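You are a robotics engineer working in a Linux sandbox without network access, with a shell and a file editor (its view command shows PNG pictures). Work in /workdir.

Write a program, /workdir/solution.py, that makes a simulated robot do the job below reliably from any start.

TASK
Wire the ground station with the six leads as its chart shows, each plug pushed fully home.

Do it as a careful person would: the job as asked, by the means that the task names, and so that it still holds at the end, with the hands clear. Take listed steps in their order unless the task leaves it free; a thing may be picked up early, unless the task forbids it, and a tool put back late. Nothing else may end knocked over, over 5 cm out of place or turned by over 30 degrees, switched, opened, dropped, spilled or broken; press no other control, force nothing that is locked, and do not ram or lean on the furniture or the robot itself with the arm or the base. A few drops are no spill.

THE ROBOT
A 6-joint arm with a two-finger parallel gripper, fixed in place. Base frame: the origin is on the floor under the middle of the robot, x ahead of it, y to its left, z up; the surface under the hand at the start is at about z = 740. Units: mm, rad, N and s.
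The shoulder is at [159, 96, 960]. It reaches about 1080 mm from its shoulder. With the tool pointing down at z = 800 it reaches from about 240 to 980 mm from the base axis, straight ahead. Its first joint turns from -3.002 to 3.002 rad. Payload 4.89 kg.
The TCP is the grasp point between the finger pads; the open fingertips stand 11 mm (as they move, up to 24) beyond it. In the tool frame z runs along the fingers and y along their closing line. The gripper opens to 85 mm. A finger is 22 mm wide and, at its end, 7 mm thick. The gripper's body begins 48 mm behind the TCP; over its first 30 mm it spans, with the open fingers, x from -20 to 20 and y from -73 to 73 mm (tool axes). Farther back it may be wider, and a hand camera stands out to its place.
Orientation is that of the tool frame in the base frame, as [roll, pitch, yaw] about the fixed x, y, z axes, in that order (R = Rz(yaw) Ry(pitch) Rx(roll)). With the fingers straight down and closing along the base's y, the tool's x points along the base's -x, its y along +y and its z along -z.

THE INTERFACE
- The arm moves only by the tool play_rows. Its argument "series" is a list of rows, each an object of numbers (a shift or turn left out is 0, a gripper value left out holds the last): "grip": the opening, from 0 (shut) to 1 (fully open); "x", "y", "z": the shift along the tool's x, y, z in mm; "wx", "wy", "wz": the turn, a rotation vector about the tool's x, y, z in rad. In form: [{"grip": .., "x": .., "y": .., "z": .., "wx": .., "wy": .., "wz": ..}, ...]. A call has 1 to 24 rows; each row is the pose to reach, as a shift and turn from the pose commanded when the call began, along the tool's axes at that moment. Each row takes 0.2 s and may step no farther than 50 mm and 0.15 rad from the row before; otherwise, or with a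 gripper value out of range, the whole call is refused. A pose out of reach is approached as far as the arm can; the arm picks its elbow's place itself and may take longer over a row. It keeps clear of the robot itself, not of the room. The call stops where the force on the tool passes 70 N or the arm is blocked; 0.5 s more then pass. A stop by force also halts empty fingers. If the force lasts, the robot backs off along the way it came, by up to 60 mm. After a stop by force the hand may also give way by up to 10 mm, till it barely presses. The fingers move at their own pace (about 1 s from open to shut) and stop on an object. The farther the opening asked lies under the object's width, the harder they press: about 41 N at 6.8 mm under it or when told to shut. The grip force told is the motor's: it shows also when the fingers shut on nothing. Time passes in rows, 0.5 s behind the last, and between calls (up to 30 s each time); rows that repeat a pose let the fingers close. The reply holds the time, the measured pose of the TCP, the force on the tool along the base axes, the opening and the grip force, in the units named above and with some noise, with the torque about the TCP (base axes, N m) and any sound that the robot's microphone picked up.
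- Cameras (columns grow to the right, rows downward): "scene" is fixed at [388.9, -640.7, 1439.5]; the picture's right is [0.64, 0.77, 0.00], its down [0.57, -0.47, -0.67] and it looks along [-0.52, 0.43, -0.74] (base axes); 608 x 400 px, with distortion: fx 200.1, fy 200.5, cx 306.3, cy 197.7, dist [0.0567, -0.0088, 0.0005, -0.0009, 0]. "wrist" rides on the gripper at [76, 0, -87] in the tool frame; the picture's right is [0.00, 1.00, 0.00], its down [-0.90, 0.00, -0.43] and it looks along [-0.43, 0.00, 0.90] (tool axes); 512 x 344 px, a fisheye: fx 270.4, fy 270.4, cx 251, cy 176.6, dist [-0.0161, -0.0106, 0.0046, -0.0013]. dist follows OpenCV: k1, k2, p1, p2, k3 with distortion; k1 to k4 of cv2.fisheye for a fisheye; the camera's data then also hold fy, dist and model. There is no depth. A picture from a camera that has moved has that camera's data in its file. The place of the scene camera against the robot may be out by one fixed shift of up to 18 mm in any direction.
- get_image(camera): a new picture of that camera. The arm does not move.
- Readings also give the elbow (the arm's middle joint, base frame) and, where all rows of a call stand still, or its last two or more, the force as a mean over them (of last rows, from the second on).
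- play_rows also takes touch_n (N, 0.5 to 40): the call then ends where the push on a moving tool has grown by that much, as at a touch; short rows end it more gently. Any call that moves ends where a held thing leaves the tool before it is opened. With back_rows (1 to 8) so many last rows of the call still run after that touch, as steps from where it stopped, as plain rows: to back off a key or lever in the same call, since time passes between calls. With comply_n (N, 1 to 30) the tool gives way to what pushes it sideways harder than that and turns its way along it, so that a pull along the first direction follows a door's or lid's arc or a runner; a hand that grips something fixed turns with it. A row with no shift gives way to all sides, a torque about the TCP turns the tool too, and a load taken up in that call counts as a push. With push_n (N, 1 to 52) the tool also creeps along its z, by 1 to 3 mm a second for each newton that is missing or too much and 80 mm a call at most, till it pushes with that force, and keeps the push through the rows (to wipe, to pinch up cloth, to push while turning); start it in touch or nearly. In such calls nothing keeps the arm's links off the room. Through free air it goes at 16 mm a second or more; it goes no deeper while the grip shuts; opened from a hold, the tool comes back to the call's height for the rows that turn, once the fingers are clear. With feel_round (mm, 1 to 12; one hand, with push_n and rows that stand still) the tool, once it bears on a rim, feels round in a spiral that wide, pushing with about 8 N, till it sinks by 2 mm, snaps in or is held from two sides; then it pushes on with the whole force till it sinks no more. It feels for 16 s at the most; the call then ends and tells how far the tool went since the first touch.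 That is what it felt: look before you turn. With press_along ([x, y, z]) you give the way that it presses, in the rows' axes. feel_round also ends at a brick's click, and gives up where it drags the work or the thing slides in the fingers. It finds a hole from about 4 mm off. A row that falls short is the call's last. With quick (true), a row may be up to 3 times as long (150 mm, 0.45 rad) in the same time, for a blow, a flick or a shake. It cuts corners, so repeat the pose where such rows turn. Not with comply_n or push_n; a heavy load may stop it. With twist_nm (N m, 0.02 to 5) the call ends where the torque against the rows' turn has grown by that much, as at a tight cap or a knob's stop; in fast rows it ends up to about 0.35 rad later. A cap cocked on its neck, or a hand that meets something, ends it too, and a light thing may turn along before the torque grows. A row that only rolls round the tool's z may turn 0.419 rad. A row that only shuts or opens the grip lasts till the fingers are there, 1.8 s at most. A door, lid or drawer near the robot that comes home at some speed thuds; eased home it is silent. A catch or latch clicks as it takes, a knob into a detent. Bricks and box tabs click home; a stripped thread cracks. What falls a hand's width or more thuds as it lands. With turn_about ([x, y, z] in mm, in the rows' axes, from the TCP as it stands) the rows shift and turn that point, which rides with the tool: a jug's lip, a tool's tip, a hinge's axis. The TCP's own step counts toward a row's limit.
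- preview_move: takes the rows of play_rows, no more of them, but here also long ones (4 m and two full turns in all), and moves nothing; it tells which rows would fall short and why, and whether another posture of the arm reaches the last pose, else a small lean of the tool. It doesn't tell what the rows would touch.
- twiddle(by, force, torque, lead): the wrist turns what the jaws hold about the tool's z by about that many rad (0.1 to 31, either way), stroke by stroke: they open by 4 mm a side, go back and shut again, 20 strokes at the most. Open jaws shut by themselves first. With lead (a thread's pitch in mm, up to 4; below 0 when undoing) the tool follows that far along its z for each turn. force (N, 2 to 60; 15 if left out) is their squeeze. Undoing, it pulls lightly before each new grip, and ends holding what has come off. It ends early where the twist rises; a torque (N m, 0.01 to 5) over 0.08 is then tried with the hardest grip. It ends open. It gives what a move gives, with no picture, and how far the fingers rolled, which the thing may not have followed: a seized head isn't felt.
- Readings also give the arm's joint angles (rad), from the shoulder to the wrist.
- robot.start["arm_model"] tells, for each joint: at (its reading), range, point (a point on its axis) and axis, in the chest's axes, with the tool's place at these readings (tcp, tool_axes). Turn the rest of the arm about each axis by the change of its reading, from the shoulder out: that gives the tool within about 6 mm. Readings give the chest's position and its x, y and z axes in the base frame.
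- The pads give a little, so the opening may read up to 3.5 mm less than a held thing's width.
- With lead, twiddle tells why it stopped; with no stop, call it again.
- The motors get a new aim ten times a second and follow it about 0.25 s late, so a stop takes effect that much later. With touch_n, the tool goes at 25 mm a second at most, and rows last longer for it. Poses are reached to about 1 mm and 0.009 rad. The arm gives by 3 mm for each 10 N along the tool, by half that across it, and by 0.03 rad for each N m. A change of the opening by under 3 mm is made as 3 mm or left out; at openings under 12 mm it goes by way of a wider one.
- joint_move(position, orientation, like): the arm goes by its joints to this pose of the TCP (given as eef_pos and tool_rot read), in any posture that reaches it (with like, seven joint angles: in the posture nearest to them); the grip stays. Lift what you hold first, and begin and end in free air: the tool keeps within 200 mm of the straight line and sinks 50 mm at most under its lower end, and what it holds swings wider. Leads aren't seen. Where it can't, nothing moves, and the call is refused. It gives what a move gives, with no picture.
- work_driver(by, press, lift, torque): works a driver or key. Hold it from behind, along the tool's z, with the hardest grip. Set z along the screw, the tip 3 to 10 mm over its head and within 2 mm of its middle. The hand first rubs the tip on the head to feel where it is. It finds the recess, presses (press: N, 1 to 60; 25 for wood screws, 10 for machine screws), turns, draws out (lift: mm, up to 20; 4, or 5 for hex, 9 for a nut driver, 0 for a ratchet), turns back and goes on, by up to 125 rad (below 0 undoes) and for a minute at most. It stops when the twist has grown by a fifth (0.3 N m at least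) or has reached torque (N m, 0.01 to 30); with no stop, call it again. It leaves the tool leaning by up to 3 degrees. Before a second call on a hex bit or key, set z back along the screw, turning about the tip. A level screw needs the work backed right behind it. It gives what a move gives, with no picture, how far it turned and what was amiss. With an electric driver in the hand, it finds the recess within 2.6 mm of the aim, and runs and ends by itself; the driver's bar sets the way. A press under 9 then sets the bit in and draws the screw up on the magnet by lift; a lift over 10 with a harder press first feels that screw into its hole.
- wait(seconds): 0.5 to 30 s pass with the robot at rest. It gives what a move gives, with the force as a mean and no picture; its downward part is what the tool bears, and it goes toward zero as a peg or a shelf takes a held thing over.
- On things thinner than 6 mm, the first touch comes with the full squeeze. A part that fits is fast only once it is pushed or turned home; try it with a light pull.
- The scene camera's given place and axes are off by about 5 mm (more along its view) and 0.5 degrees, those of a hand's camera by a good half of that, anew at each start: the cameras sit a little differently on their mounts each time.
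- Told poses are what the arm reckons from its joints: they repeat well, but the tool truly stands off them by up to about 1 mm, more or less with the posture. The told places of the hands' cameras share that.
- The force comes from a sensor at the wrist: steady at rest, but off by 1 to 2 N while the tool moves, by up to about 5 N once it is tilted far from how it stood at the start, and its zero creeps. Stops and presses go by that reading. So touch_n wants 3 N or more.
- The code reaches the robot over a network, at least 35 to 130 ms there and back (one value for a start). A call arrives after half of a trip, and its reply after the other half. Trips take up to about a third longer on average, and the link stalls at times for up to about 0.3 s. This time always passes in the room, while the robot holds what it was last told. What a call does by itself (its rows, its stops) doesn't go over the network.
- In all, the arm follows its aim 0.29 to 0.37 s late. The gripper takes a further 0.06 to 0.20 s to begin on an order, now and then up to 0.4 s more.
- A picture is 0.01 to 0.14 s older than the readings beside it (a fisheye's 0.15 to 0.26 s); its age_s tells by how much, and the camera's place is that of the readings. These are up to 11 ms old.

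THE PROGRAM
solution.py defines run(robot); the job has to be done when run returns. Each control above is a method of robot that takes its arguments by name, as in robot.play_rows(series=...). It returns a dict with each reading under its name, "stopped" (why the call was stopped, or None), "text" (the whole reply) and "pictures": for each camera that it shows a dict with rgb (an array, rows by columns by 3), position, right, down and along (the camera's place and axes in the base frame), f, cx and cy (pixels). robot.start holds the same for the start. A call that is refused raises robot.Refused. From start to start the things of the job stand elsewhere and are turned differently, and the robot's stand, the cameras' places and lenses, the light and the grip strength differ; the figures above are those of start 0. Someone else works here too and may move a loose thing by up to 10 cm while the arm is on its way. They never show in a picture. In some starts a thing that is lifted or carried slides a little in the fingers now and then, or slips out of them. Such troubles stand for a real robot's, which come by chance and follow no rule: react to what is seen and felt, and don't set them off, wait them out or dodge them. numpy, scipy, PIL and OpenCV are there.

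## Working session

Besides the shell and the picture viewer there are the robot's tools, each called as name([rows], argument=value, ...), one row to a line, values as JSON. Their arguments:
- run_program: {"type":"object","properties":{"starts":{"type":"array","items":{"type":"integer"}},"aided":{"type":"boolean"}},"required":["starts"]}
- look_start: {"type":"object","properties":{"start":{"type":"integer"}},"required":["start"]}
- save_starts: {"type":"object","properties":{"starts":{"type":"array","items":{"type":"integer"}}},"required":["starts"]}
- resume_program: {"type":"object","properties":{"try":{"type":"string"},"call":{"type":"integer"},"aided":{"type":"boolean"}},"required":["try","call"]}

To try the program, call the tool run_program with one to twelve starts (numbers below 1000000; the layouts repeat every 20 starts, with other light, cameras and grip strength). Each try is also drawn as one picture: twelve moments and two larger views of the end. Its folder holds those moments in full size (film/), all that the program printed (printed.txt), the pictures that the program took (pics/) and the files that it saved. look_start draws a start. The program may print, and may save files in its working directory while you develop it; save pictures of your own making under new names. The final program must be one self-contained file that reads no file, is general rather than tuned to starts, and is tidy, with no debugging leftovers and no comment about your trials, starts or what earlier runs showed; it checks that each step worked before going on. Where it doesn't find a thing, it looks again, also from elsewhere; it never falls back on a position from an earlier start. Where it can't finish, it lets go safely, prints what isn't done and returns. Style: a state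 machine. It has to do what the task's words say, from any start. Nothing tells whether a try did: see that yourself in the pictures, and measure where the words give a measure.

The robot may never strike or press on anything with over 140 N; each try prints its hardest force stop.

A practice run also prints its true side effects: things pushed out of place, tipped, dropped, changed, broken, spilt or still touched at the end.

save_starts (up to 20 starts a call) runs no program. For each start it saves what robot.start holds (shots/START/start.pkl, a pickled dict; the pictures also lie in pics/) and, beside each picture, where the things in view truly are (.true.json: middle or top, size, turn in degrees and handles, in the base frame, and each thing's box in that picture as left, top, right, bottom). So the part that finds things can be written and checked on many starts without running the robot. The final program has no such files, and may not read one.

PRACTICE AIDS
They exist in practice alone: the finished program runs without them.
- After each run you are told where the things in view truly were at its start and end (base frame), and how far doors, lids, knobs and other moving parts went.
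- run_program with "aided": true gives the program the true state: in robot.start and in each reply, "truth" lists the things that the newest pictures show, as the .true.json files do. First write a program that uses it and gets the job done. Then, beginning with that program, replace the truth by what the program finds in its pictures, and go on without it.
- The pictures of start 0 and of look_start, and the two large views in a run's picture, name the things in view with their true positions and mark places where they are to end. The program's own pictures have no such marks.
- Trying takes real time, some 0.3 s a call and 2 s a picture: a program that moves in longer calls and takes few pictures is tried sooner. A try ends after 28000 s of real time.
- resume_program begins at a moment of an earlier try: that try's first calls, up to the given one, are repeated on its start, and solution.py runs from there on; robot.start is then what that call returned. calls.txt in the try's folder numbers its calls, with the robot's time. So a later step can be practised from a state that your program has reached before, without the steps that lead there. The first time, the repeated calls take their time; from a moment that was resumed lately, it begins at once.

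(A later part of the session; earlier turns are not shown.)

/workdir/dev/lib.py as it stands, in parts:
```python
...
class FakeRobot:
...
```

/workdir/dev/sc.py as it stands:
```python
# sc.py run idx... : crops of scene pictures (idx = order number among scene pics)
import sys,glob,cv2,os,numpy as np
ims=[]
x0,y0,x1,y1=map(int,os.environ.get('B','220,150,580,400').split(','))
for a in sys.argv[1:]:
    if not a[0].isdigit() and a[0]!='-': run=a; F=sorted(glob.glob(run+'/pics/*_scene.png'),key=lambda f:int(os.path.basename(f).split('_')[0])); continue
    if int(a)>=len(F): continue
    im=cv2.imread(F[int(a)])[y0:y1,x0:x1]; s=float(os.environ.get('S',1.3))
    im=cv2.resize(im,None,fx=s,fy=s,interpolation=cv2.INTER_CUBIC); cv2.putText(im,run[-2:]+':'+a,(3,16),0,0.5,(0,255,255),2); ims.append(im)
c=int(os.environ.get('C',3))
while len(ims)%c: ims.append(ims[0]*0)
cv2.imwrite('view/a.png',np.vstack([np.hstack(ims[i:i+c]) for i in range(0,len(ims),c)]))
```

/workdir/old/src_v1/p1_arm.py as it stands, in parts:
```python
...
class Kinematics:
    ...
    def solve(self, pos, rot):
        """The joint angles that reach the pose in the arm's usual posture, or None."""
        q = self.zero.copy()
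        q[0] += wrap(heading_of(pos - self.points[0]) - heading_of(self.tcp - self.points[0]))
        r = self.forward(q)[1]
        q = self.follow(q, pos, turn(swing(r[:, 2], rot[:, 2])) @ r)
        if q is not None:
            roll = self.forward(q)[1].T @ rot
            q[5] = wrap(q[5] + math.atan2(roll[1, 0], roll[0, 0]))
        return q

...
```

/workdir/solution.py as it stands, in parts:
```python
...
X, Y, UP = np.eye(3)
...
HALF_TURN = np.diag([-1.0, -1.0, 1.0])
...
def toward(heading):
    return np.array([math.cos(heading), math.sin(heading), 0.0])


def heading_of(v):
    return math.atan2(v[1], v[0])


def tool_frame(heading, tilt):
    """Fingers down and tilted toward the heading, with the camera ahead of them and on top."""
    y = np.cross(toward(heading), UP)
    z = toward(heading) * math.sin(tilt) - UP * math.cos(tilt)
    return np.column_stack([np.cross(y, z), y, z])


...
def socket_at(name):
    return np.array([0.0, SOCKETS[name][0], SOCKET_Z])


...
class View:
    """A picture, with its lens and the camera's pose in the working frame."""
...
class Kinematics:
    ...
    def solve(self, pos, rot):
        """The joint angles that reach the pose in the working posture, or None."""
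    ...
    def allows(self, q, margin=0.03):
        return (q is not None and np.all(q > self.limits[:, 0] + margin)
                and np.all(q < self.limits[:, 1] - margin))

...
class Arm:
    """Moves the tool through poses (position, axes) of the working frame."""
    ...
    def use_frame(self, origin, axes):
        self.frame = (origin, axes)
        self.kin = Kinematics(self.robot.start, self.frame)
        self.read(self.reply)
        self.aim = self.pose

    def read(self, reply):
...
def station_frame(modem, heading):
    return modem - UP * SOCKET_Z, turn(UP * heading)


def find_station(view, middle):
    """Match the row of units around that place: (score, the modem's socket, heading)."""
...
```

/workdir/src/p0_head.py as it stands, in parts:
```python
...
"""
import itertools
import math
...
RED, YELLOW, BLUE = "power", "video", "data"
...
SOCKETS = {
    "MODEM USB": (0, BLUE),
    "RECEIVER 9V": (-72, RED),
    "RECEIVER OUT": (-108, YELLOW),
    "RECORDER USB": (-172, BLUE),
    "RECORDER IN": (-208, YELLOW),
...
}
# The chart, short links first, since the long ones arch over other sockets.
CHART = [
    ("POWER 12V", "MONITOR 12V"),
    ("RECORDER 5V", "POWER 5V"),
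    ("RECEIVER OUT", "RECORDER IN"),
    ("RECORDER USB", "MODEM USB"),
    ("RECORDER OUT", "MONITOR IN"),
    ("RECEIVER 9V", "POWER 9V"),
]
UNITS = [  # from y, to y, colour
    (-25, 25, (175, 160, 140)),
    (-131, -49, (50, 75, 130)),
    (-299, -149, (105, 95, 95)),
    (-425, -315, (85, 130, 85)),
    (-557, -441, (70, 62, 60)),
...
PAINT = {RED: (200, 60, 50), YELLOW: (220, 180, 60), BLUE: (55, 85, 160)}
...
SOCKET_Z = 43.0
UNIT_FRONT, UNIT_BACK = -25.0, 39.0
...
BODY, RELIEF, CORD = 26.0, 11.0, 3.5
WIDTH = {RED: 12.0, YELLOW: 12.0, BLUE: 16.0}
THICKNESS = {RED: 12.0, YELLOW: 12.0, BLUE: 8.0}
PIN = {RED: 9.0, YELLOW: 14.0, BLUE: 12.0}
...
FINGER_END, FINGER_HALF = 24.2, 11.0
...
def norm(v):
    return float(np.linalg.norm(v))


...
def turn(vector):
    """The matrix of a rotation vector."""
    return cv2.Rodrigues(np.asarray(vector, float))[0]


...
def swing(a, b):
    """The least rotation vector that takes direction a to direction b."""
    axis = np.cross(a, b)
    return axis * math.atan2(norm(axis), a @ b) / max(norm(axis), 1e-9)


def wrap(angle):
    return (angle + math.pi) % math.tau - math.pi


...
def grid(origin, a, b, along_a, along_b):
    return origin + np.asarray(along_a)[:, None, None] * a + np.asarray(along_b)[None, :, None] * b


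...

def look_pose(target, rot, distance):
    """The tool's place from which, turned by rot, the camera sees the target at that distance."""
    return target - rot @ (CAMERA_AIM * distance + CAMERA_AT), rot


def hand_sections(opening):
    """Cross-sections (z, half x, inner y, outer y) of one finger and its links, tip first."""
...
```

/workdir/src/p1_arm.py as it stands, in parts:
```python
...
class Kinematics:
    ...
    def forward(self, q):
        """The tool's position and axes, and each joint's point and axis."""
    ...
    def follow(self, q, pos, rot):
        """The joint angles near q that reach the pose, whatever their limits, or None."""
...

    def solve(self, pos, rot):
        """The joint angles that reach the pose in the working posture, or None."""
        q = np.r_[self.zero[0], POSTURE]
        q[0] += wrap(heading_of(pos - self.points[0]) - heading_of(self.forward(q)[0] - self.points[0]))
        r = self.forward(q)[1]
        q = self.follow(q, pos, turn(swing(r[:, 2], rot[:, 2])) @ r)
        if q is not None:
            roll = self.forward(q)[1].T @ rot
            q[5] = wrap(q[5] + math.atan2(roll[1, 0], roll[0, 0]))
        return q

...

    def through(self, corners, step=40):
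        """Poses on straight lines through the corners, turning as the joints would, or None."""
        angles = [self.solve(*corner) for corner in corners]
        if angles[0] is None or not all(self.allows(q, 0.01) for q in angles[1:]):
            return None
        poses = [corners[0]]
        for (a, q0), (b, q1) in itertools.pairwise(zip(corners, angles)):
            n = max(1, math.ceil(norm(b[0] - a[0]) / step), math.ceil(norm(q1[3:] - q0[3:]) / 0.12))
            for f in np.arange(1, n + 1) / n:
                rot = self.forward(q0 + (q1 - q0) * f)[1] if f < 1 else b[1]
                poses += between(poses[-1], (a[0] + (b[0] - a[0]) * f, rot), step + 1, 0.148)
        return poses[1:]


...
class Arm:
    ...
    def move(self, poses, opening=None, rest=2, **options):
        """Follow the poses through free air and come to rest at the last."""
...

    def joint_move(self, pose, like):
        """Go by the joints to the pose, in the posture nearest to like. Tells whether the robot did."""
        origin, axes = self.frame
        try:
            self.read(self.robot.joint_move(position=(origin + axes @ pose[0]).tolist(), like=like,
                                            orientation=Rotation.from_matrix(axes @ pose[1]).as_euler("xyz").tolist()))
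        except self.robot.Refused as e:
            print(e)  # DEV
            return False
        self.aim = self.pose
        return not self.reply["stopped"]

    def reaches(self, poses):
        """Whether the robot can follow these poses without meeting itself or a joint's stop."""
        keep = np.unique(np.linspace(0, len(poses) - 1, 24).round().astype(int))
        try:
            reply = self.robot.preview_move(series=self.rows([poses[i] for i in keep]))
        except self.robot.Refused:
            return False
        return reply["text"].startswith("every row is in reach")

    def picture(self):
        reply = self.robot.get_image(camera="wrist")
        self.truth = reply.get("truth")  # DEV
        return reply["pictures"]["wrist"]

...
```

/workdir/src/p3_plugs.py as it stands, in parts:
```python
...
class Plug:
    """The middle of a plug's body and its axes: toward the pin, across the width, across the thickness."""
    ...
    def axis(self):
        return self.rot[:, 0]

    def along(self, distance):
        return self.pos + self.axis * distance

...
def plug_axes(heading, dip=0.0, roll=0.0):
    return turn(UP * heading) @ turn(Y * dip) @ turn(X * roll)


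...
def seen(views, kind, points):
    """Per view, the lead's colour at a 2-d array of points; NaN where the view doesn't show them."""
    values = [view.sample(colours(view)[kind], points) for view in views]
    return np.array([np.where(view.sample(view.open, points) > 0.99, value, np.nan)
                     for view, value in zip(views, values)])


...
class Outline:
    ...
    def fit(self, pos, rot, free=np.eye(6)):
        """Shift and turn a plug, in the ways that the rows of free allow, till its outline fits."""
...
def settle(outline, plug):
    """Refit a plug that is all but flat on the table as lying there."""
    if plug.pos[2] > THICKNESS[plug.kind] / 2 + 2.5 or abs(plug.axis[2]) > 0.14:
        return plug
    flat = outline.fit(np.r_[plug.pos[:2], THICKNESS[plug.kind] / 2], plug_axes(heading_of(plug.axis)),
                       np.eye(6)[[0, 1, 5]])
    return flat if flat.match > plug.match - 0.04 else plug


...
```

```bash
cd /workdir; cat runs/017_start*/log.txt | grep RESULT | cut -d' ' -f4- | sort | cut -c1-150; cat runs/017_start*/log.txt | grep -B1 "no go\|no way\|blocked" | cut -c1-200 | grep -v "^--" | head -30;  cat runs/017_start*/log.txt | grep push | cut -c1-170
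```

```text
RESULT v 0 w -1.0 s -1.0 RECEIVER 9V [p(-177.8 -5.5 6.0 h-150 t-0 r0 m0.87), p(-0.3 -204.5 55.3 h-10 t89 r41 m0.86), p(-192.1 -308.2 6.0 h-179 t-0 r0 
RESULT v 0 w -1.0 s -1.0 RECEIVER 9V [p(-73.1 20.2 11.1 h-121 t17 r4 m0.86)]
RESULT v 1 w -1.0 s 1.0 RECEIVER 9V [p(-0.2 -204.2 55.9 h-18 t89 r30 m0.88), p(-43.3 77.2 13.5 h-126 t25 r3 m0.87), p(-162.7 -282.2 6.0 h179 t-0 r0 m0
RESULT v 2 w 1.0 s 1.0 RECORDER 5V [p(-143.6 -42.4 6.0 h148 t-0 r0 m0.83)]
RESULT v 2 w 1.0 s 1.0 RECORDER 5V [p(-152.5 -42.4 6.0 h143 t-0 r0 m0.84)]
RESULT v 2 w 1.0 s 1.0 RECORDER USB [d(-151.7 -59.9 16.5 h96 t27 r-86 m0.94), d(1.7 -110.8 79.1 h-94 t-2 r-61 m0.70), d(45.3 97.0 23.7 h-68 t32 r-54 m
RESULT v 3 w -1.0 s 1.0 RECEIVER 9V [p(-148.0 33.8 6.0 h-167 t-0 r0 m0.92)]
RESULT v 3 w 1.0 s -1.0 RECORDER USB [d(-177.2 -55.7 8.0 h140 t1 r-41 m0.92), d(-36.2 -125.2 62.5 h-100 t4 r-68 m0.73)]
RESULT v 3 w 1.0 s -1.0 RECORDER USB [d(-178.9 -42.9 10.4 h171 t-4 r83 m0.88)]
RESULT v 4 w 1.0 s 1.0 RECEIVER 9V [p(-208.6 -69.8 6.0 h175 t-0 r0 m0.85), p(-0.6 -204.3 56.0 h-31 t85 r32 m0.83), p(-151.7 -247.2 6.0 h139 t-9 r27 m0
RESULT v 4 w 1.0 s 1.0 RECEIVER 9V [p(-216.2 -91.8 6.0 h-179 t-0 r0 m0.86), p(-0.7 -203.7 57.5 h-85 t89 r-24 m0.84), p(-142.9 -246.8 6.0 h149 t-0 r0 m
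RESULT v 4 w 1.0 s 1.0 RECORDER 5V [p(-192.3 -104.1 6.0 h-179 t-0 r0 m0.89)]
RESULT v 5 w 1.0 s -1.0 RECORDER 5V [p(-163.0 -78.2 6.0 h-177 t-0 r0 m0.87)]
RESULT v 5 w 1.0 s -1.0 RECORDER USB [d(-175.6 -73.6 10.2 h175 t-5 r-84 m0.89), d(47.8 107.9 20.0 h-42 t51 r-36 m0.68)]
RESULT v 5 w 1.0 s -1.0 RECORDER USB [d(-237.4 -138.4 8.8 h-126 t-3 r87 m0.87), d(45.1 95.5 24.6 h-71 t29 r-54 m0.69)]
49 MONITOR IN variant 4 w 1.0 s 1.0 v(-151.3 -513.8 6.0 h-22 t-0 r0 m0.92) [-1.63  0.88  1.25 -0.78 -1.45  2.69] held v(-2.1 -0.0 22.8 h-180 t-15 r-0 m0.00)
49 no go
125 RECORDER USB variant 0 w 1.0 s 1.0 d(-102.0 -123.4 4.0 h-1 t-0 r0 m0.95) [-0.99  0.75  1.49 -0.64 -1.52  2.96] held d(-1.5 0.0 24.8 h180 t-15 r-0 m0.00)
125 no go
76   shut 12.0 [-0.   0.5  0.1] [-0.   0.3  0.3]
78 no way [-170.         -512.65340115  110.        ] [-2.00601847  0.54082017  1.9365388  -0.07060565 -0.57898611  1.70775836] would fall short: row 1 (row 1: the arm would meet the robot's body; sho
46 MONITOR IN variant 0 w 1.0 s 1.0 v(-77.3 -575.5 6.0 h-16 t-0 r0 m0.87) [-1.51  0.98  1.04 -0.88 -1.46  2.71] held v(-2.1 -0.0 22.8 h180 t-15 r-0 m0.00)
46 no go
46 RECORDER 5V variant 1 w 1.0 s -1.0 p(-62.0 -307.2 6.0 h-13 t-0 r0 m0.86) [-1.1   0.84  1.32 -0.72 -1.52  2.96] held p(-2.1 -0.0 22.8 h180 t-15 r0 m0.00)
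46 no go
47 MONITOR IN variant 3 w 1.0 s -1.0 v(-64.5 -523.8 6.0 h-6 t-0 r0 m0.93) [-1.37  0.92  1.17 -0.82 -1.45  2.66] held v(-2.1 0.0 22.8 h-180 t-15 r-0 m0.00)
47 no go
47 MONITOR IN variant 3 w 1.0 s -1.0 v(-120.5 -522.1 6.0 h-24 t-0 r0 m0.87) [-1.6   0.95  1.11 -0.84 -1.47  2.77] held v(-2.1 0.0 22.8 h180 t-15 r0 m0.00)
47 no go
47 RECORDER 5V variant 4 w 1.0 s 1.0 p(-118.6 -339.7 6.0 h-4 t-0 r0 m0.86) [-1.38  0.79  1.43 -0.7  -1.44  2.63] held p(-2.1 0.0 22.8 h180 t-15 r-0 m0.00)
47 no go
48 MONITOR IN variant 1 w 1.0 s -1.0 v(-60.6 -477.2 6.0 h-23 t-0 r0 m0.87) [-1.24  0.76  1.48 -0.65 -1.53  2.99] held v(-2.1 -0.0 22.8 h180 t-15 r-0 m0.00)
48 no go
112   push [1.1 0.5 0.8] 1.6/0.7 1.1/4.9 -0.6/6.2 -2.4/9.4 -3.1/13.5 -7.6/7.6S -7.8/15.7 -7.9/21.3 [-0.8 -0.9 -7.9] [-6.  -0.9 21.3]
172   push [1.5 0.4 0.2] 3.1/3.2 1.3/5.0 -0.5/8.0 -1.1/11.4 -2.2/15.0 -6.3/12.5S -6.3/17.5 -6.4/22.4 [ 0.4 -0.7 -6.4] [-2.  -1.3 22.4]
125   push [1.3 0.2 0.1] 2.5/-0.5 -0.5/3.5 -1.8/6.4 -3.2/8.6 -4.0/13.0 -7.7/8.0S -8.5/14.1 -8.7/20.2 -8.9/26.3 [-0.4  0.6 -8.9] [-6.   4.2 26.3]
192   push [ 1.1 -0.1  0.1] 1.8/-0.0 -1.3/-0.1 -3.0/0.6 -3.9/5.2 -5.5/5.8 -6.9/10.2 -7.8/13.7 -12.3/10.5S -12.4/16.7 -12.6/22.0 [ -0.8   0.6 -12.6] [-6.2  2.9 22. ]
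265   push [ 1.4  0.5 -0.4] 1.5/0.2 0.7/3.4 -1.2/5.0 -2.1/9.5 -4.0/11.3 -4.9/16.1 -9.0/11.0S -9.1/16.8 -9.2/24.7 [-1.1  0.5 -9.2] [-6.7  1.5 24.7]
104   push [-2.2  0.8 -0.6] 2.1/0.3 -0.8/0.9 -2.9/1.0 -4.7/4.7 -5.7/8.2 -7.4/10.3 -8.2/14.5 -12.2/9.0S -12.4/16.3 -12.6/20.9 -12.6/25.8 [ -1.2  -0.5 -12.6] [-8.4 -0.6 25.
168   push [-2.9  1.   0.2] 1.4/-0.1 1.3/5.5 -1.2/6.2 -1.3/10.3 -3.7/11.8 -4.1/15.6 -8.2/11.7S -8.3/16.4 -8.4/24.1 [-1.5 -0.8 -8.4] [-8.5 -3.  24.2]
110   push [-1.4 -4.2  4.2] 1.1/-0.5 0.5/4.4 -1.2/6.8 -2.8/8.9 -4.0/12.1 -4.9/16.1 -8.7/14.2S -8.7/19.3 -8.9/26.7 [-1.3 -0.5 -8.9] [-8.1  1.  26.7]
177   push [-1.8 -3.7  4. ] 2.0/0.0 -1.2/0.0 -3.2/0.0 -5.0/3.0 -5.7/6.5 -7.1/8.3 -8.3/12.0 -12.8/9.5S -13.0/15.2 -13.2/20.1 -13.3/25.2 [ -0.8  -0.8 -13.3] [-4.9 -0.6 25.2
235   push [-1.5 -3.9  3.9] 1.7/1.2 1.3/5.8 -0.6/8.4 -1.7/10.8 -3.4/12.6 -4.3/17.0 -8.3/12.1S -8.4/16.9 -8.5/24.4 [-1.2 -0.5 -8.5] [-8.2 -4.5 24.4]
110   push [-1.6 -0.   0.4] 1.0/-0.1 -1.1/-0.1 -4.0/0.0 -4.6/4.7 -6.4/5.1 -8.0/10.1 -8.8/12.9 -13.2/9.2S -13.5/16.4 -13.6/21.1 [ -1.4   0.1 -13.6] [-7.2  1.3 21.1]
168   push [-1.2 -0.8  0.8] 2.1/0.2 0.4/4.1 -1.4/6.2 -3.2/8.2 -4.3/12.0 -5.2/15.6 -9.0/10.7S -9.0/15.4 -9.2/23.0 [-1.2  0.1 -9.2] [-7.   0.9 23. ]
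108   push [-2.1  0.   0.3] 2.5/2.3 1.4/5.5 -0.4/7.8 -1.2/12.3 -2.3/16.2 -6.2/12.6S -6.3/18.8 -6.4/23.9 [ 0.3  0.1 -6.4] [-3.2  2.3 23.9]
170   push [-2.2 -0.2 -0.3] 2.3/0.1 -0.3/0.3 -1.9/2.6 -3.4/5.9 -5.0/8.5 -6.0/12.0 -9.9/8.5S -10.5/13.6 -10.7/18.5 -11.0/25.9 [  0.6   0.1 -11. ] [-3.7  0.5 25.9]
238   push [-3.3 -0.2 -0.1] 2.5/2.8 1.1/4.6 0.2/8.1 -1.4/11.8 -2.4/15.4 -6.4/11.1S -6.5/17.2 -6.6/22.9 [ 0.4  0.2 -6.6] [-3.4 -2.2 22.9]
```

```bash
cd /workdir; ls -la --time-style=full-iso runs/017_start20/solution.py runs/017_start20/log.txt solution.py | cut -c25-; cat > dev/t15.py <<'E'
exec(open('/workdir/dev/lib.py').read())
np.set_printoptions(precision=2)
F={}
for s in range(20):
    r=FakeRobot(s); arm=Arm(r)
    sc,m,h=find_station(View(r.start['pictures']['scene'],arm.frame),toward(heading_of(r.start['eef_pos']))*550)
    if sc>0.4: F[s]=station_frame(m,h)
pickle.dump(F,open('dev/frames.pkl','wb'))
res={}
for s,f in F.items():
    arm=Arm(FakeRobot(s)); arm.use_frame(*f); k=arm.kin
    print(s,k.points[0][:2].round(),end=' ')
    for pn,P in (('flip',(0.45,1.85,-0.25,-1.57,0)),('norm',(0.3,1.7,2.0,1.57,0))):
        POSTURE=P
        for name in ('MODEM USB','RECORDER USB'):
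            for lean in (1.57,-1.57):
                for t in (35,45,55):
                    for top in (0,1):
                        R=tool_frame(lean,math.radians(t))@(np.eye(3) if top else HALF_TURN)
                        q=k.solve(socket_at(name)+UP*20-R[:,2]*22,R)
                        res.setdefault((pn,name,lean,top),{}).setdefault(t,[]).append(bool(k.allows(q)))
print()
for k,v in res.items(): print(k,{t:sum(x) for t,x in v.items()})
E
python3 dev/t15.py
```

```text
  3683 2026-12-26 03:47:23.049684206 +0000 runs/017_start20/log.txt
 61138 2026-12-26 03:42:18.484253597 +0000 runs/017_start20/solution.py
 61138 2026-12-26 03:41:53.809670319 +0000 solution.py
0 [-633. -209.] 1 [-684. -213.] 2 [-794. -360.] 3 [-746. -240.] 4 [-643. -206.] 5 [-742. -314.] 6 [-729. -306.] 7 [-744. -156.] 8 [-687. -146.] 9 [-628. -363.] 10 [-702. -309.] 11 [-702. -304.] 12 [-637. -264.] 13 [-803. -304.] 14 [-581. -210.] 15 [-701. -179.] 16 [-699. -304.] 17 [-798. -201.] 18 [-639. -251.] 19 [-783. -310.] 
('flip', 'MODEM USB', 1.57, 0) {35: 1, 45: 1, 55: 1}
('flip', 'MODEM USB', 1.57, 1) {35: 1, 45: 1, 55: 1}
('flip', 'MODEM USB', -1.57, 0) {35: 0, 45: 0, 55: 0}
('flip', 'MODEM USB', -1.57, 1) {35: 0, 45: 0, 55: 0}
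('flip', 'RECORDER USB', 1.57, 0) {35: 0, 45: 0, 55: 0}
('flip', 'RECORDER USB', 1.57, 1) {35: 0, 45: 0, 55: 0}
('flip', 'RECORDER USB', -1.57, 0) {35: 0, 45: 0, 55: 0}
('flip', 'RECORDER USB', -1.57, 1) {35: 0, 45: 0, 55: 0}
('norm', 'MODEM USB', 1.57, 0) {35: 20, 45: 20, 55: 20}
('norm', 'MODEM USB', 1.57, 1) {35: 20, 45: 20, 55: 20}
('norm', 'MODEM USB', -1.57, 0) {35: 18, 45: 17, 55: 16}
('norm', 'MODEM USB', -1.57, 1) {35: 18, 45: 17, 55: 16}
('norm', 'RECORDER USB', 1.57, 0) {35: 20, 45: 20, 55: 20}
('norm', 'RECORDER USB', 1.57, 1) {35: 20, 45: 20, 55: 20}
('norm', 'RECORDER USB', -1.57, 0) {35: 20, 45: 20, 55: 20}
('norm', 'RECORDER USB', -1.57, 1) {35: 20, 45: 20, 55: 20}
```

```bash
cd /workdir; B=200,60,608,400 S=0.98 C=4 python3 dev/sc.py runs/017_start9 2 3 4 5 6 7 8 9 10 11 12 13
```

```text
(no output)
```

View /workdir/view/a.png

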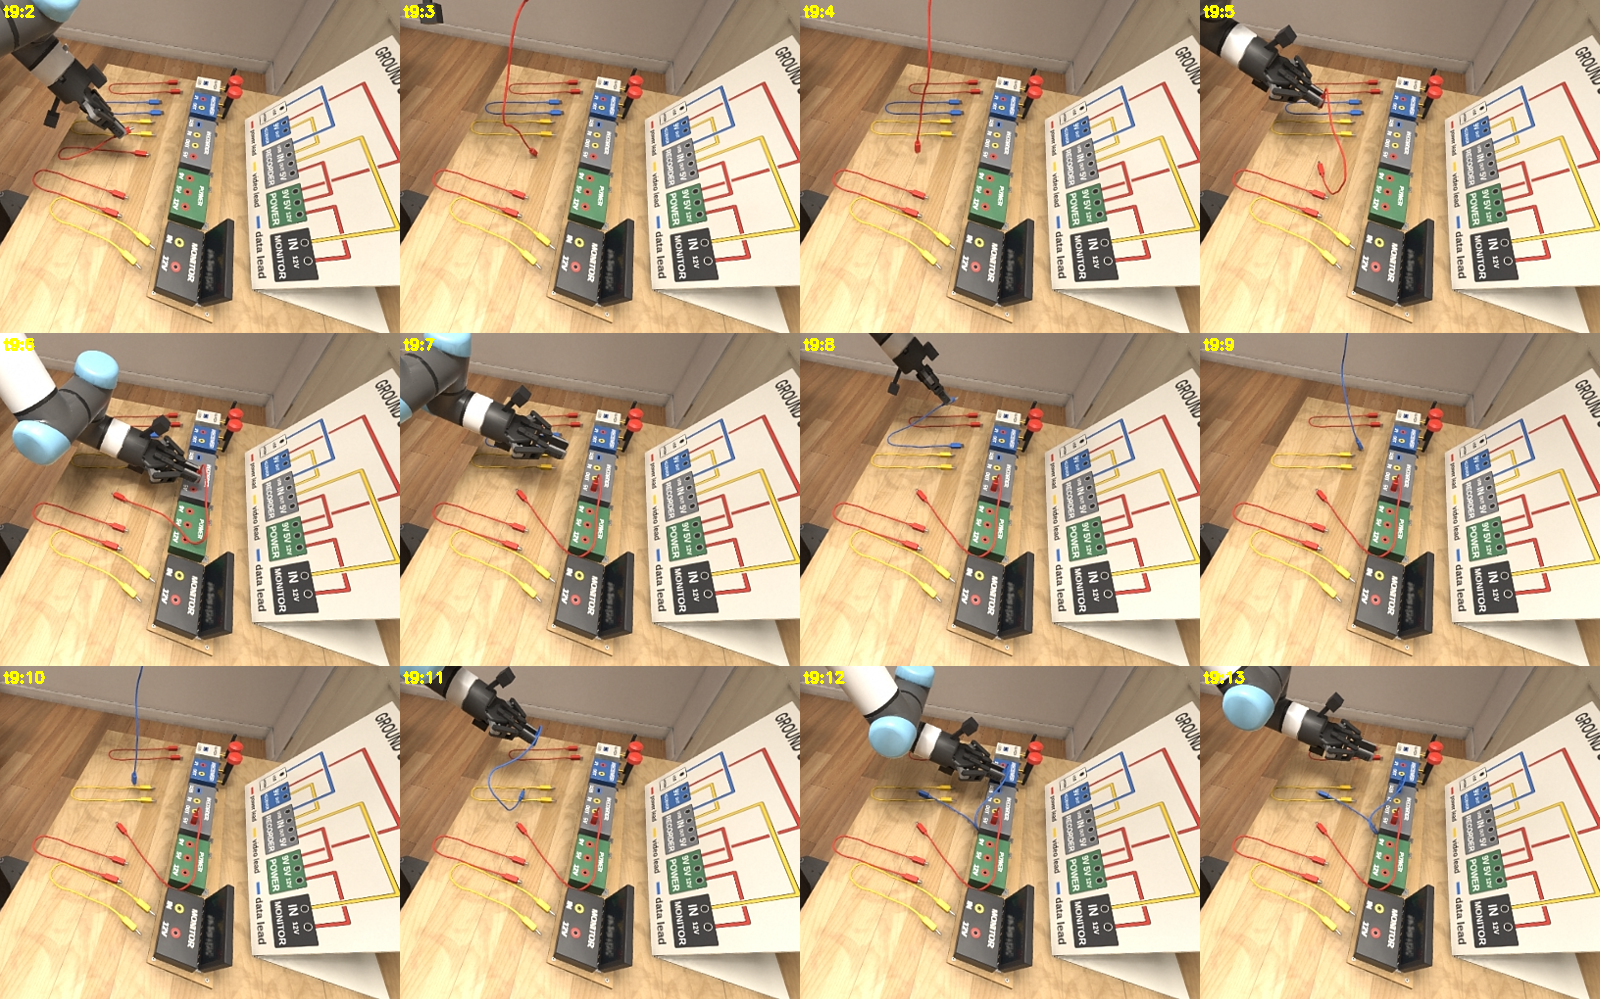

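```bash
cd /workdir; cp old/src_v1/p0_head.py src/p0_head.py; python3 - <<'E'
def sub(path,a,b,n=1):
    s=open(path).read(); assert a in s,(path,a); open(path,'w').write(s.replace(a,b) if n==0 else s.replace(a,b,n))
sub('src/p0_head.py','''# The chart, short links first, since the long ones arch over other sockets.
CHART = [
    ("POWER 12V", "MONITOR 12V"),
    ("RECORDER 5V", "POWER 5V"),
    ("RECEIVER OUT", "RECORDER IN"),
    ("RECORDER USB", "MODEM USB"),
    ("RECORDER OUT", "MONITOR IN"),
    ("RECEIVER 9V", "POWER 9V"),
]''','''# The chart, in working order: the data lead needs the most room, and the long links arch over others.
CHART = [
    ("MODEM USB", "RECORDER USB"),
    ("MONITOR 12V", "POWER 12V"),
    ("POWER 5V", "RECORDER 5V"),
    ("RECORDER IN", "RECEIVER OUT"),
    ("MONITOR IN", "RECORDER OUT"),
    ("POWER 9V", "RECEIVER 9V"),
]''')
sub('src/p0_head.py','''def look_pose(''','''def seat_of(name):
    """The middle of a plug that is home in the socket."""
    return socket_at(name) + UP * BODY / 2


def look_pose(''')
sub('src/p1_arm.py','''in the working posture, or None."""
        q = np.r_[self.zero[0], POSTURE]
        q[0] += wrap(heading_of(pos - self.points[0]) - heading_of(self.forward(q)[0] - self.points[0]))
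''','''in the arm's usual posture, or None."""
        q = self.zero.copy()
        q[0] += wrap(self.bearing(pos) - self.bearing(self.tcp))
''')
sub('src/p1_arm.py','''    def solve(self''','''    def bearing(self, pos):
        return heading_of(pos - self.points[0])

    def solve(self''')
sub('src/p1_arm.py','''    def through(self''','''    def raised(self, pose, pos):
        """The tool at pos with its fingers down, and its last joint about as it is at the pose."""
        q = self.solve(*pose)
        rot = turn(swing(pose[1][:, 2], -UP)) @ pose[1]
        q = q if q is None else self.follow(q, pos, rot)
        return pos, rot if q is None else self.forward(np.r_[q[:5], np.clip(q[5], -2.9, 2.9)])[1]

    def through(self''')
s=open('src/p1_arm.py').read()
a=s.index('    def joint_move(self'); b=s.index('    def reaches(self')
open('src/p1_arm.py','w').write(s[:a]+s[b:])
sub('src/p3_plugs.py','''    """Refit a plug that is all but flat on the table as lying there."""
    if plug.pos[2] > THICKNESS[plug.kind] / 2 + 2.5 or abs(plug.axis[2]) > 0.14:
        return plug
    flat = outline.fit(np.r_[plug.pos[:2], THICKNESS[plug.kind] / 2], plug_axes(heading_of(plug.axis)),
                       np.eye(6)[[0, 1, 5]])
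''','''    """Refit a plug that is all but flat on the table as lying there."""
    roll, height = (math.pi / 2, WIDTH[BLUE] / 2) if abs(plug.rot[2, 1]) > 0.7 and plug.kind == BLUE else (0, THICKNESS[plug.kind] / 2)
    if plug.pos[2] > height + 2.5 or abs(plug.axis[2]) > 0.14:
        return plug
    flat = outline.fit(np.r_[plug.pos[:2], height], plug_axes(heading_of(plug.axis), 0, roll), np.eye(6)[[0, 1, 5]])
''')
E
cat > src/p4_plan.py <<'E'
# ---------------------------------------------------------------- planning

FIXTURES = [  # boxes (low corner, high corner) that the hand keeps out of
    ((-900, -1500, -100), (900, 900, 0)),                                  # table
    ((-38, -572, 0), (52, 38, 7)),                                         # board
    ((UNIT_FRONT, UNITS[-1][0], 0), (UNIT_BACK, UNITS[0][1], SOCKET_Z)),   # units
    ((40, -128, 0), (78, 10, 120)),                                        # aerials
    ((35, -560, 0), (72, -438, 118)),                                      # screen
    ((80, -540, 0), (400, 10, 100)),                                       # chart
    ((105, -540, 0), (400, 10, 200)),
    ((135, -540, 0), (400, 10, 300)),
    ((330, -1500, 0), (900, 900, 900)),                                    # wall
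]
PICK_GAP, RELEASE_GAP = 16.0, 9.0  # how much wider than the plug the fingers open
TRAVEL_Z = 280.0  # above the loops of the leads
HANG_Z = 390.0    # a lead that is held this high hangs free
LIFT = 35.0


@functools.cache
def hand_points(opening):
    """Points of the hand in the tool frame, each with the room that it needs."""
    points = []
    for near, far in itertools.pairwise(np.array(hand_sections(opening))):
        for z, x, inner, outer in np.linspace(near, far, 4, endpoint=False):
            room = 0.5 + min(5, 0.12 * (FINGER_END - z))
            points += [(x * a, y * b, z, room) for a in (-1, 0, 1) for b in (-1, 1)
                       for y in np.linspace(inner, outer, 2 if z > -15 else 4)]
    points += [(0, 0, z, 46) for z in range(-110, -220, -25)]
    points += [(0, 0, -242, 66), (82, 0, -100, 30), (55, 0, -112, 16)]
    points += [(-48, y, z, 14) for y in (-12, 12) for z in (-82, -108)]
    return np.array(points)


def clearance(points, room, boxes):
    low, high = boxes[:, 0, None], boxes[:, 1, None]
    outside = np.maximum(low - points, points - high)
    return (np.linalg.norm(outside.clip(0), axis=-1) + outside.max(-1).clip(None, 0)).min(0) - room


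@dataclass
class Grasp:
    """A pose of the tool on a plug, and the plug as it then sits in the tool frame."""
    pose: tuple
    held: Plug
    width: float
    cost: float = 0.0


@dataclass
class Plan:
    """How a plug is taken and carried: to a socket, with the tool turned by lean, or to a spot on the table."""
    grasp: Grasp
    corners: list
    cost: float
    lean: float = None
    spot: Plug = None


def shifted(pose, shift):
    return pose[0] + shift, pose[1]


def tool_for(held, pos, rot):
    """The tool's pose that puts the held plug at pos, turned by rot."""
    tool = rot @ held.rot.T
    return pos - tool @ held.pos, tool


def over_socket(held, name, lean, height):
    """The tool's pose, pointing toward the heading lean, with the pin's tip at that height over the socket."""
    return tool_for(held, seat_of(name) + UP * (height + PIN[held.kind]), plug_axes(lean + math.pi, math.pi / 2))


def approach_of(pose):
    """The way in to a grasp: a pose to look from, one just over the plug, and the grasp."""
    return [shifted(pose, UP * 35 - pose[1][:, 2] * 45), shifted(pose, UP * 12 - pose[1][:, 2] * 10), pose]


def withdrawal(pose):
    """The way out from a seated plug: back along the fingers, then toward the front."""
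    first = shifted(pose, UP * 8 - pose[1][:, 2] * 40)
    return [first, shifted(first, UP * 15 - X * 40)]


def make_grasp(plug, slope, skew=0.0, roll=0.0, camera_ahead=True, floor=0.0):
    """Fingers at that slope to the plug, from behind it; the plug turns by skew and roll as they shut."""
    dip = math.asin(np.clip(-plug.axis[2], -1, 1))
    rot = plug_axes(heading_of(plug.axis), dip) @ turn(UP * skew) @ turn(X * roll)
    on_edge = plug.kind == BLUE and abs(plug.rot[:, 1] @ rot[:, 2]) > 0.6
    width, height = (THICKNESS[BLUE], WIDTH[BLUE]) if on_edge else (WIDTH[plug.kind], THICKNESS[plug.kind])
    tool = rot @ turn(Y * (slope - math.pi / 2)) @ np.diag([1.0, -1, -1])
    side = 1 if slope < math.pi / 2 else -1
    back = side * min(2.5 + 2 * FINGER_HALF * math.sin(slope) - BODY / 2, 11)
    pos = plug.pos - rot[:, 0] * back - rot[:, 2] * max(height / 2, 6) - tool @ [-side * FINGER_HALF, 0, FINGER_END]
    lowest = (pos[2] + tool[2, 2] * FINGER_END - abs(tool[2, 0]) * FINGER_HALF
              - abs(tool[2, 1]) * ((width + PICK_GAP) / 2 + 7))
    pos = pos + rot[:, 2] * max(0, floor + 1 - lowest) / max(rot[2, 2], 0.5)
    if not camera_ahead:
        tool = tool @ HALF_TURN
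    held = Plug(plug.kind, (plug.pos - pos) @ tool, tool.T @ rot)
    depth = (plug.pos - pos - tool @ [-side * FINGER_HALF * (1 if camera_ahead else -1), 0, FINGER_END]) @ rot[:, 2]
    return Grasp((pos, tool), held, width, 0.7 * max(0, 4 - depth) + 20 * (depth < -2.5))


class Planner:
    """Chooses grasps and paths that keep the hand and wrist clear of the station."""

    def __init__(self, arm, plugged, views, plugs):
        self.arm, self.kin, self.views, self.plugs = arm, arm.kin, views, plugs
        standing = [(socket_at(name) - (7, 8, 0), socket_at(name) + (7, 8, BODY + RELIEF)) for name in plugged]
        self.boxes = np.array(FIXTURES + standing, float)

    def hand_fits(self, poses, opening):
        hand = hand_points(opening)
        return all(clearance(hand[:, :3] @ rot.T + pos, hand[:, 3], self.boxes).min() >= 0 for pos, rot in poses)

    def arm_fits(self, poses):
        """Whether the joints can follow the poses, with the wrist clear."""
        q = self.kin.solve(*poses[0])
        for pose in poses:
            q = q if q is None else self.kin.follow(q, *pose)
            if not self.kin.allows(q) or clearance(self.kin.forward(q)[2][3:5], 62, self.boxes).min() < 0:
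                return False
        return True

    def allows(self, grasp, corners):
        """Whether the plug can be fetched and carried through the corners, as the robot itself judges too."""
        way_in = approach_of(grasp.pose)
        path = self.kin.through([grasp.pose] + corners, 25)
        if path is None or not self.hand_fits(path[2::2], grasp.width) or not self.arm_fits(way_in + path[::2]):
            return False
        travel = self.kin.through([self.arm.aim] + self.arm.overhead(way_in[0]))
        return travel is not None and self.arm.reaches(travel[::6] + way_in * 3 + path[::2] + path[-1:])

    def clutter(self, points):
        """How much of these points on the table is covered by leads."""
        return float(sum(np.ma.masked_invalid(seen(self.views, kind, points)).min(0).filled(0).mean()
                         for kind in PAINT))

    def in_the_way(self, plug, skew):
        """How much of other leads lies where the fingers come down and shut."""
        rot = plug_axes(heading_of(plug.axis) + skew)
        side = WIDTH[plug.kind] / 2 + np.arange(3.5, PICK_GAP / 2 + 9, 1.5)
        points = grid(np.r_[plug.pos[:2], CORD / 2], rot[:, 0], rot[:, 1], np.arange(-17, 9, 2.0), np.r_[-side, side])
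        others = [other for other in self.plugs if norm(other.pos - plug.pos) > 8]
        return self.clutter(points) + sum(np.linalg.norm(points - other.pos, axis=-1).min() < 11 for other in others)

    def grasps(self, plug, slopes, sides, rng):
        """The grasps with room for the hand, about the best first. Chance varies them from try to try."""
        skews = {skew: self.in_the_way(plug, skew) for skew in (0, 0.07, -0.07, 0.15, -0.15, 0.3, -0.3)}
        options = [(abs(slope - slopes[0]) * 4 + abs(skew) * 5 + abs(roll) * 7 + 12 * skews[skew] + rng(),
                    math.radians(1) * 0 + slope, skew, roll, ahead)
                   for slope in slopes for skew in skews for roll in (0, 0.15, -0.15, 0.35, -0.35) for ahead in sides]
        for cost, slope, skew, roll, ahead in sorted(options):
            for floor in ((0, CORD, 7, SOCKET_Z), (CORD - 0.7, 7, SOCKET_Z))[skews[skew] > 0.04]:
                grasp = make_grasp(plug, slope, skew, roll, ahead, floor)
                if grasp.cost < 20 and self.hand_fits(approach_of(grasp.pose)[::-1], grasp.width + PICK_GAP):
                    if self.arm_fits(approach_of(grasp.pose)):
                        grasp.cost += cost
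                        yield grasp
                    break

    def leans(self, grasp, name, other):
        """The headings, best first, from which the hand can push the plug into the socket and get away."""
        if grasp.held.kind != BLUE:
            leans = (0, 0.2, -0.2, 0.4, -0.4, 0.7, -0.7)
        elif grasp.width == WIDTH[BLUE]:
            leans = (0,)
        else:
            leans = np.array([1, -1]) * math.copysign(math.pi / 2, SOCKETS[other][0] - SOCKETS[name][0])
        for lean in leans:
            down = [over_socket(grasp.held, name, lean, height) for height in (12, -PIN[grasp.held.kind])]
            down += withdrawal(down[-1])
            if self.hand_fits(down, grasp.width + RELEASE_GAP) and self.arm_fits(down):
                yield lean

    def way_to_socket(self, held, name, lean):
        """The last corners of every carry: in from the front, which pushes the loops of other leads back."""
        hover = over_socket(held, name, lean, 12)
        return [shifted(hover, UP * 14 - X * 55), hover]

    def landing(self, plug, name, way):
        """Where along the row a hanging lead is let down, so that its free plug lies clear of other leads."""
        others = sorted((other for other in self.plugs if norm(other.pos - plug.pos) > 8),
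                        key=lambda other: norm(other.pos - plug.pos) + 500 * (other.kind != plug.kind))[1:]
        lines = np.array([other.along(d) for other in others for d in range(20, -180, -20)] + [UP * 999])

        def cost(y):
            gaps = np.linalg.norm(lines - (-170, y - way * 60, 0), axis=1)
            return np.exp(-(gaps / 45) ** 2).sum() + ((y - SOCKETS[name][0]) / 70) ** 2 + max(0, y - way * 60 + 90) / 10
        return min(SOCKETS[name][0] + np.arange(-100, 101, 10), key=cost)

    def hangs(self, plug, start, name, other):
        """Ways to lift a whole lead till it hangs, and to let it down with its free plug well out in front."""
        way = 1 if SOCKETS[other][0] < SOCKETS[name][0] else -1
        y = self.landing(plug, name, way)
        top = self.kin.raised(start, np.array([np.clip(start[0][0], -170, -130), min(start[0][1], -40), HANG_Z]))
        for x, tilt in ((-180, 0.6), (-165, 0.35), (-135, 0.2)):
            rot = tool_frame(self.kin.bearing(np.array([x, y, 0])), tilt)
            yield [top, (np.array([x, y, HANG_Z]), rot @ turn(UP * 1.6 * way)),
                   (np.array([x + 15, y, 210]), rot @ turn(UP * self.arm.variant * way))]

    def swings(self, start, name, lean):
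        """Ways to turn the free plug of a lead upright, within the reach of its cord."""
        y = (start[0][1] + SOCKETS[name][0]) / 2
        for x, tilt in ((-125, 0.5), (-100, 0.25)):
            yield [(np.array([x, y, 115]), tool_frame(lean * 0.7, tilt))]

    def direct(self, plug, name, other, anchored, rng):
        """The plan to take a plug to its socket at one go, or None. anchored: its other end is in."""
        tried = 0
        for grasp in itertools.islice(self.grasps(plug, np.radians([54, 49, 58, 44, 38, 32]), (True,), rng), 60):
            lifted = shifted(grasp.pose, UP * LIFT)
            for lean in itertools.islice(self.leans(grasp, name, other), 2):
                for way in self.swings(lifted, name, lean) if anchored else self.hangs(plug, lifted, name, other):
                    corners = [lifted] + way + self.way_to_socket(grasp.held, name, lean)
                    if self.allows(grasp, corners):
                        return Plan(grasp, corners, grasp.cost + 0.3 * lean ** 2, lean=lean)
                    tried += 1
            if tried > 40:
                break
        return None

    def spots(self, plug, anchor):
        """Free places on the table, best first, from which a plug can be taken to a socket."""
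        spots = []
        for x, dy, heading in itertools.product((-110, -145, -180), range(-120, 121, 30), np.arange(-8, 8) * math.pi / 8):
            y = np.clip((plug.pos if anchor is None else anchor)[1] + dy, -640, -30)
            spot = Plug(plug.kind, np.array([x, y, THICKNESS[plug.kind] / 2]), plug_axes(heading))
            cost = norm(spot.pos - plug.pos) / 80 + abs(wrap(heading - heading_of(plug.axis)))
            if anchor is not None:
                away = (spot.pos - anchor) * (1, 1, 0)
                cost += abs(norm(away) - 190) / 25 + 2.5 * abs(wrap(heading - heading_of(away)))
            if norm(spot.pos - plug.pos) > 30 or spot.axis @ plug.axis < 0.8:
                spots.append((cost, spot))

        def crowding(spot):
            points = grid(spot.pos * (1, 1, 0.4), spot.axis, spot.rot[:, 1], np.arange(-40, 30, 3.0), np.arange(-24, 25, 3.0))
            return 15 * self.clutter(points)
        spots = sorted(spots, key=lambda s: s[0])[:60]
        return [spot for _, spot in sorted(spots, key=lambda s: s[0] + crowding(s[1]))]

    def way_to_spot(self, held, start, spot):
        """Corners from start over to where the held plug lies just above the spot."""
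        pos, rot = tool_for(held, spot.pos, spot.rot)
        lowest = pos[2] + rot[2, 2] * FINGER_END - abs(rot[2, 0]) * FINGER_HALF
        end = (pos + UP * max(1.5, 2 - lowest), rot)
        return [shifted(start, UP * LIFT), shifted(end, UP * max(LIFT, start[0][2] - end[0][2])), end]

    def restage(self, plug, anchor, rng):
        """The plan to lay a plug down where it is easier to take, or None."""
        slopes = np.radians([80, 65, 52, 100, 115, 130, 40])
        grasps = list(itertools.islice(self.grasps(plug, slopes, (True, False), rng), 8))
        for spot in self.spots(plug, anchor)[:25 * bool(grasps)]:
            again = make_grasp(spot, 0.9)
            if self.hand_fits(approach_of(again.pose), 30) and self.allows(again, [shifted(again.pose, UP * LIFT)]):
                for grasp in grasps:
                    corners = self.way_to_spot(grasp.held, grasp.pose, spot)
                    if self.allows(grasp, corners):
                        return Plan(grasp, corners, grasp.cost + 8, spot=spot)
        return None


E
sed -i 's/math.radians(1) \* 0 + slope/slope/' src/p4_plan.py; sed -i 's/^import itertools/import functools\nimport itertools/' src/p0_head.py
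python3 - <<'E'
def sub(path,a,b,n=1):
    s=open(path).read(); assert a in s,(path,a); open(path,'w').write(s.replace(a,b) if n==0 else s.replace(a,b,n))
sub('/workdir/src/p1_arm.py','''    def picture(self''','''    def overhead(self, goal):
        """Corners from here to the goal by way of the travelling height."""
        ends = [self.kin.raised(pose, np.r_[pose[0][:2], TRAVEL_Z]) for pose in (self.aim, goal)
                if pose[0][2] < TRAVEL_Z - 30]
        return ends + [goal]

    def go(self, corners, opening=None, step=45, **options):
        """Travel through the corners if the arm can; tells whether it did."""
        way = self.kin.through([self.aim] + corners, step)
        if way is None or not self.reaches(way):
            return False
        self.move(way, opening, **options)
        return True

    def picture(self''')
E
```

```text
(no output)
```

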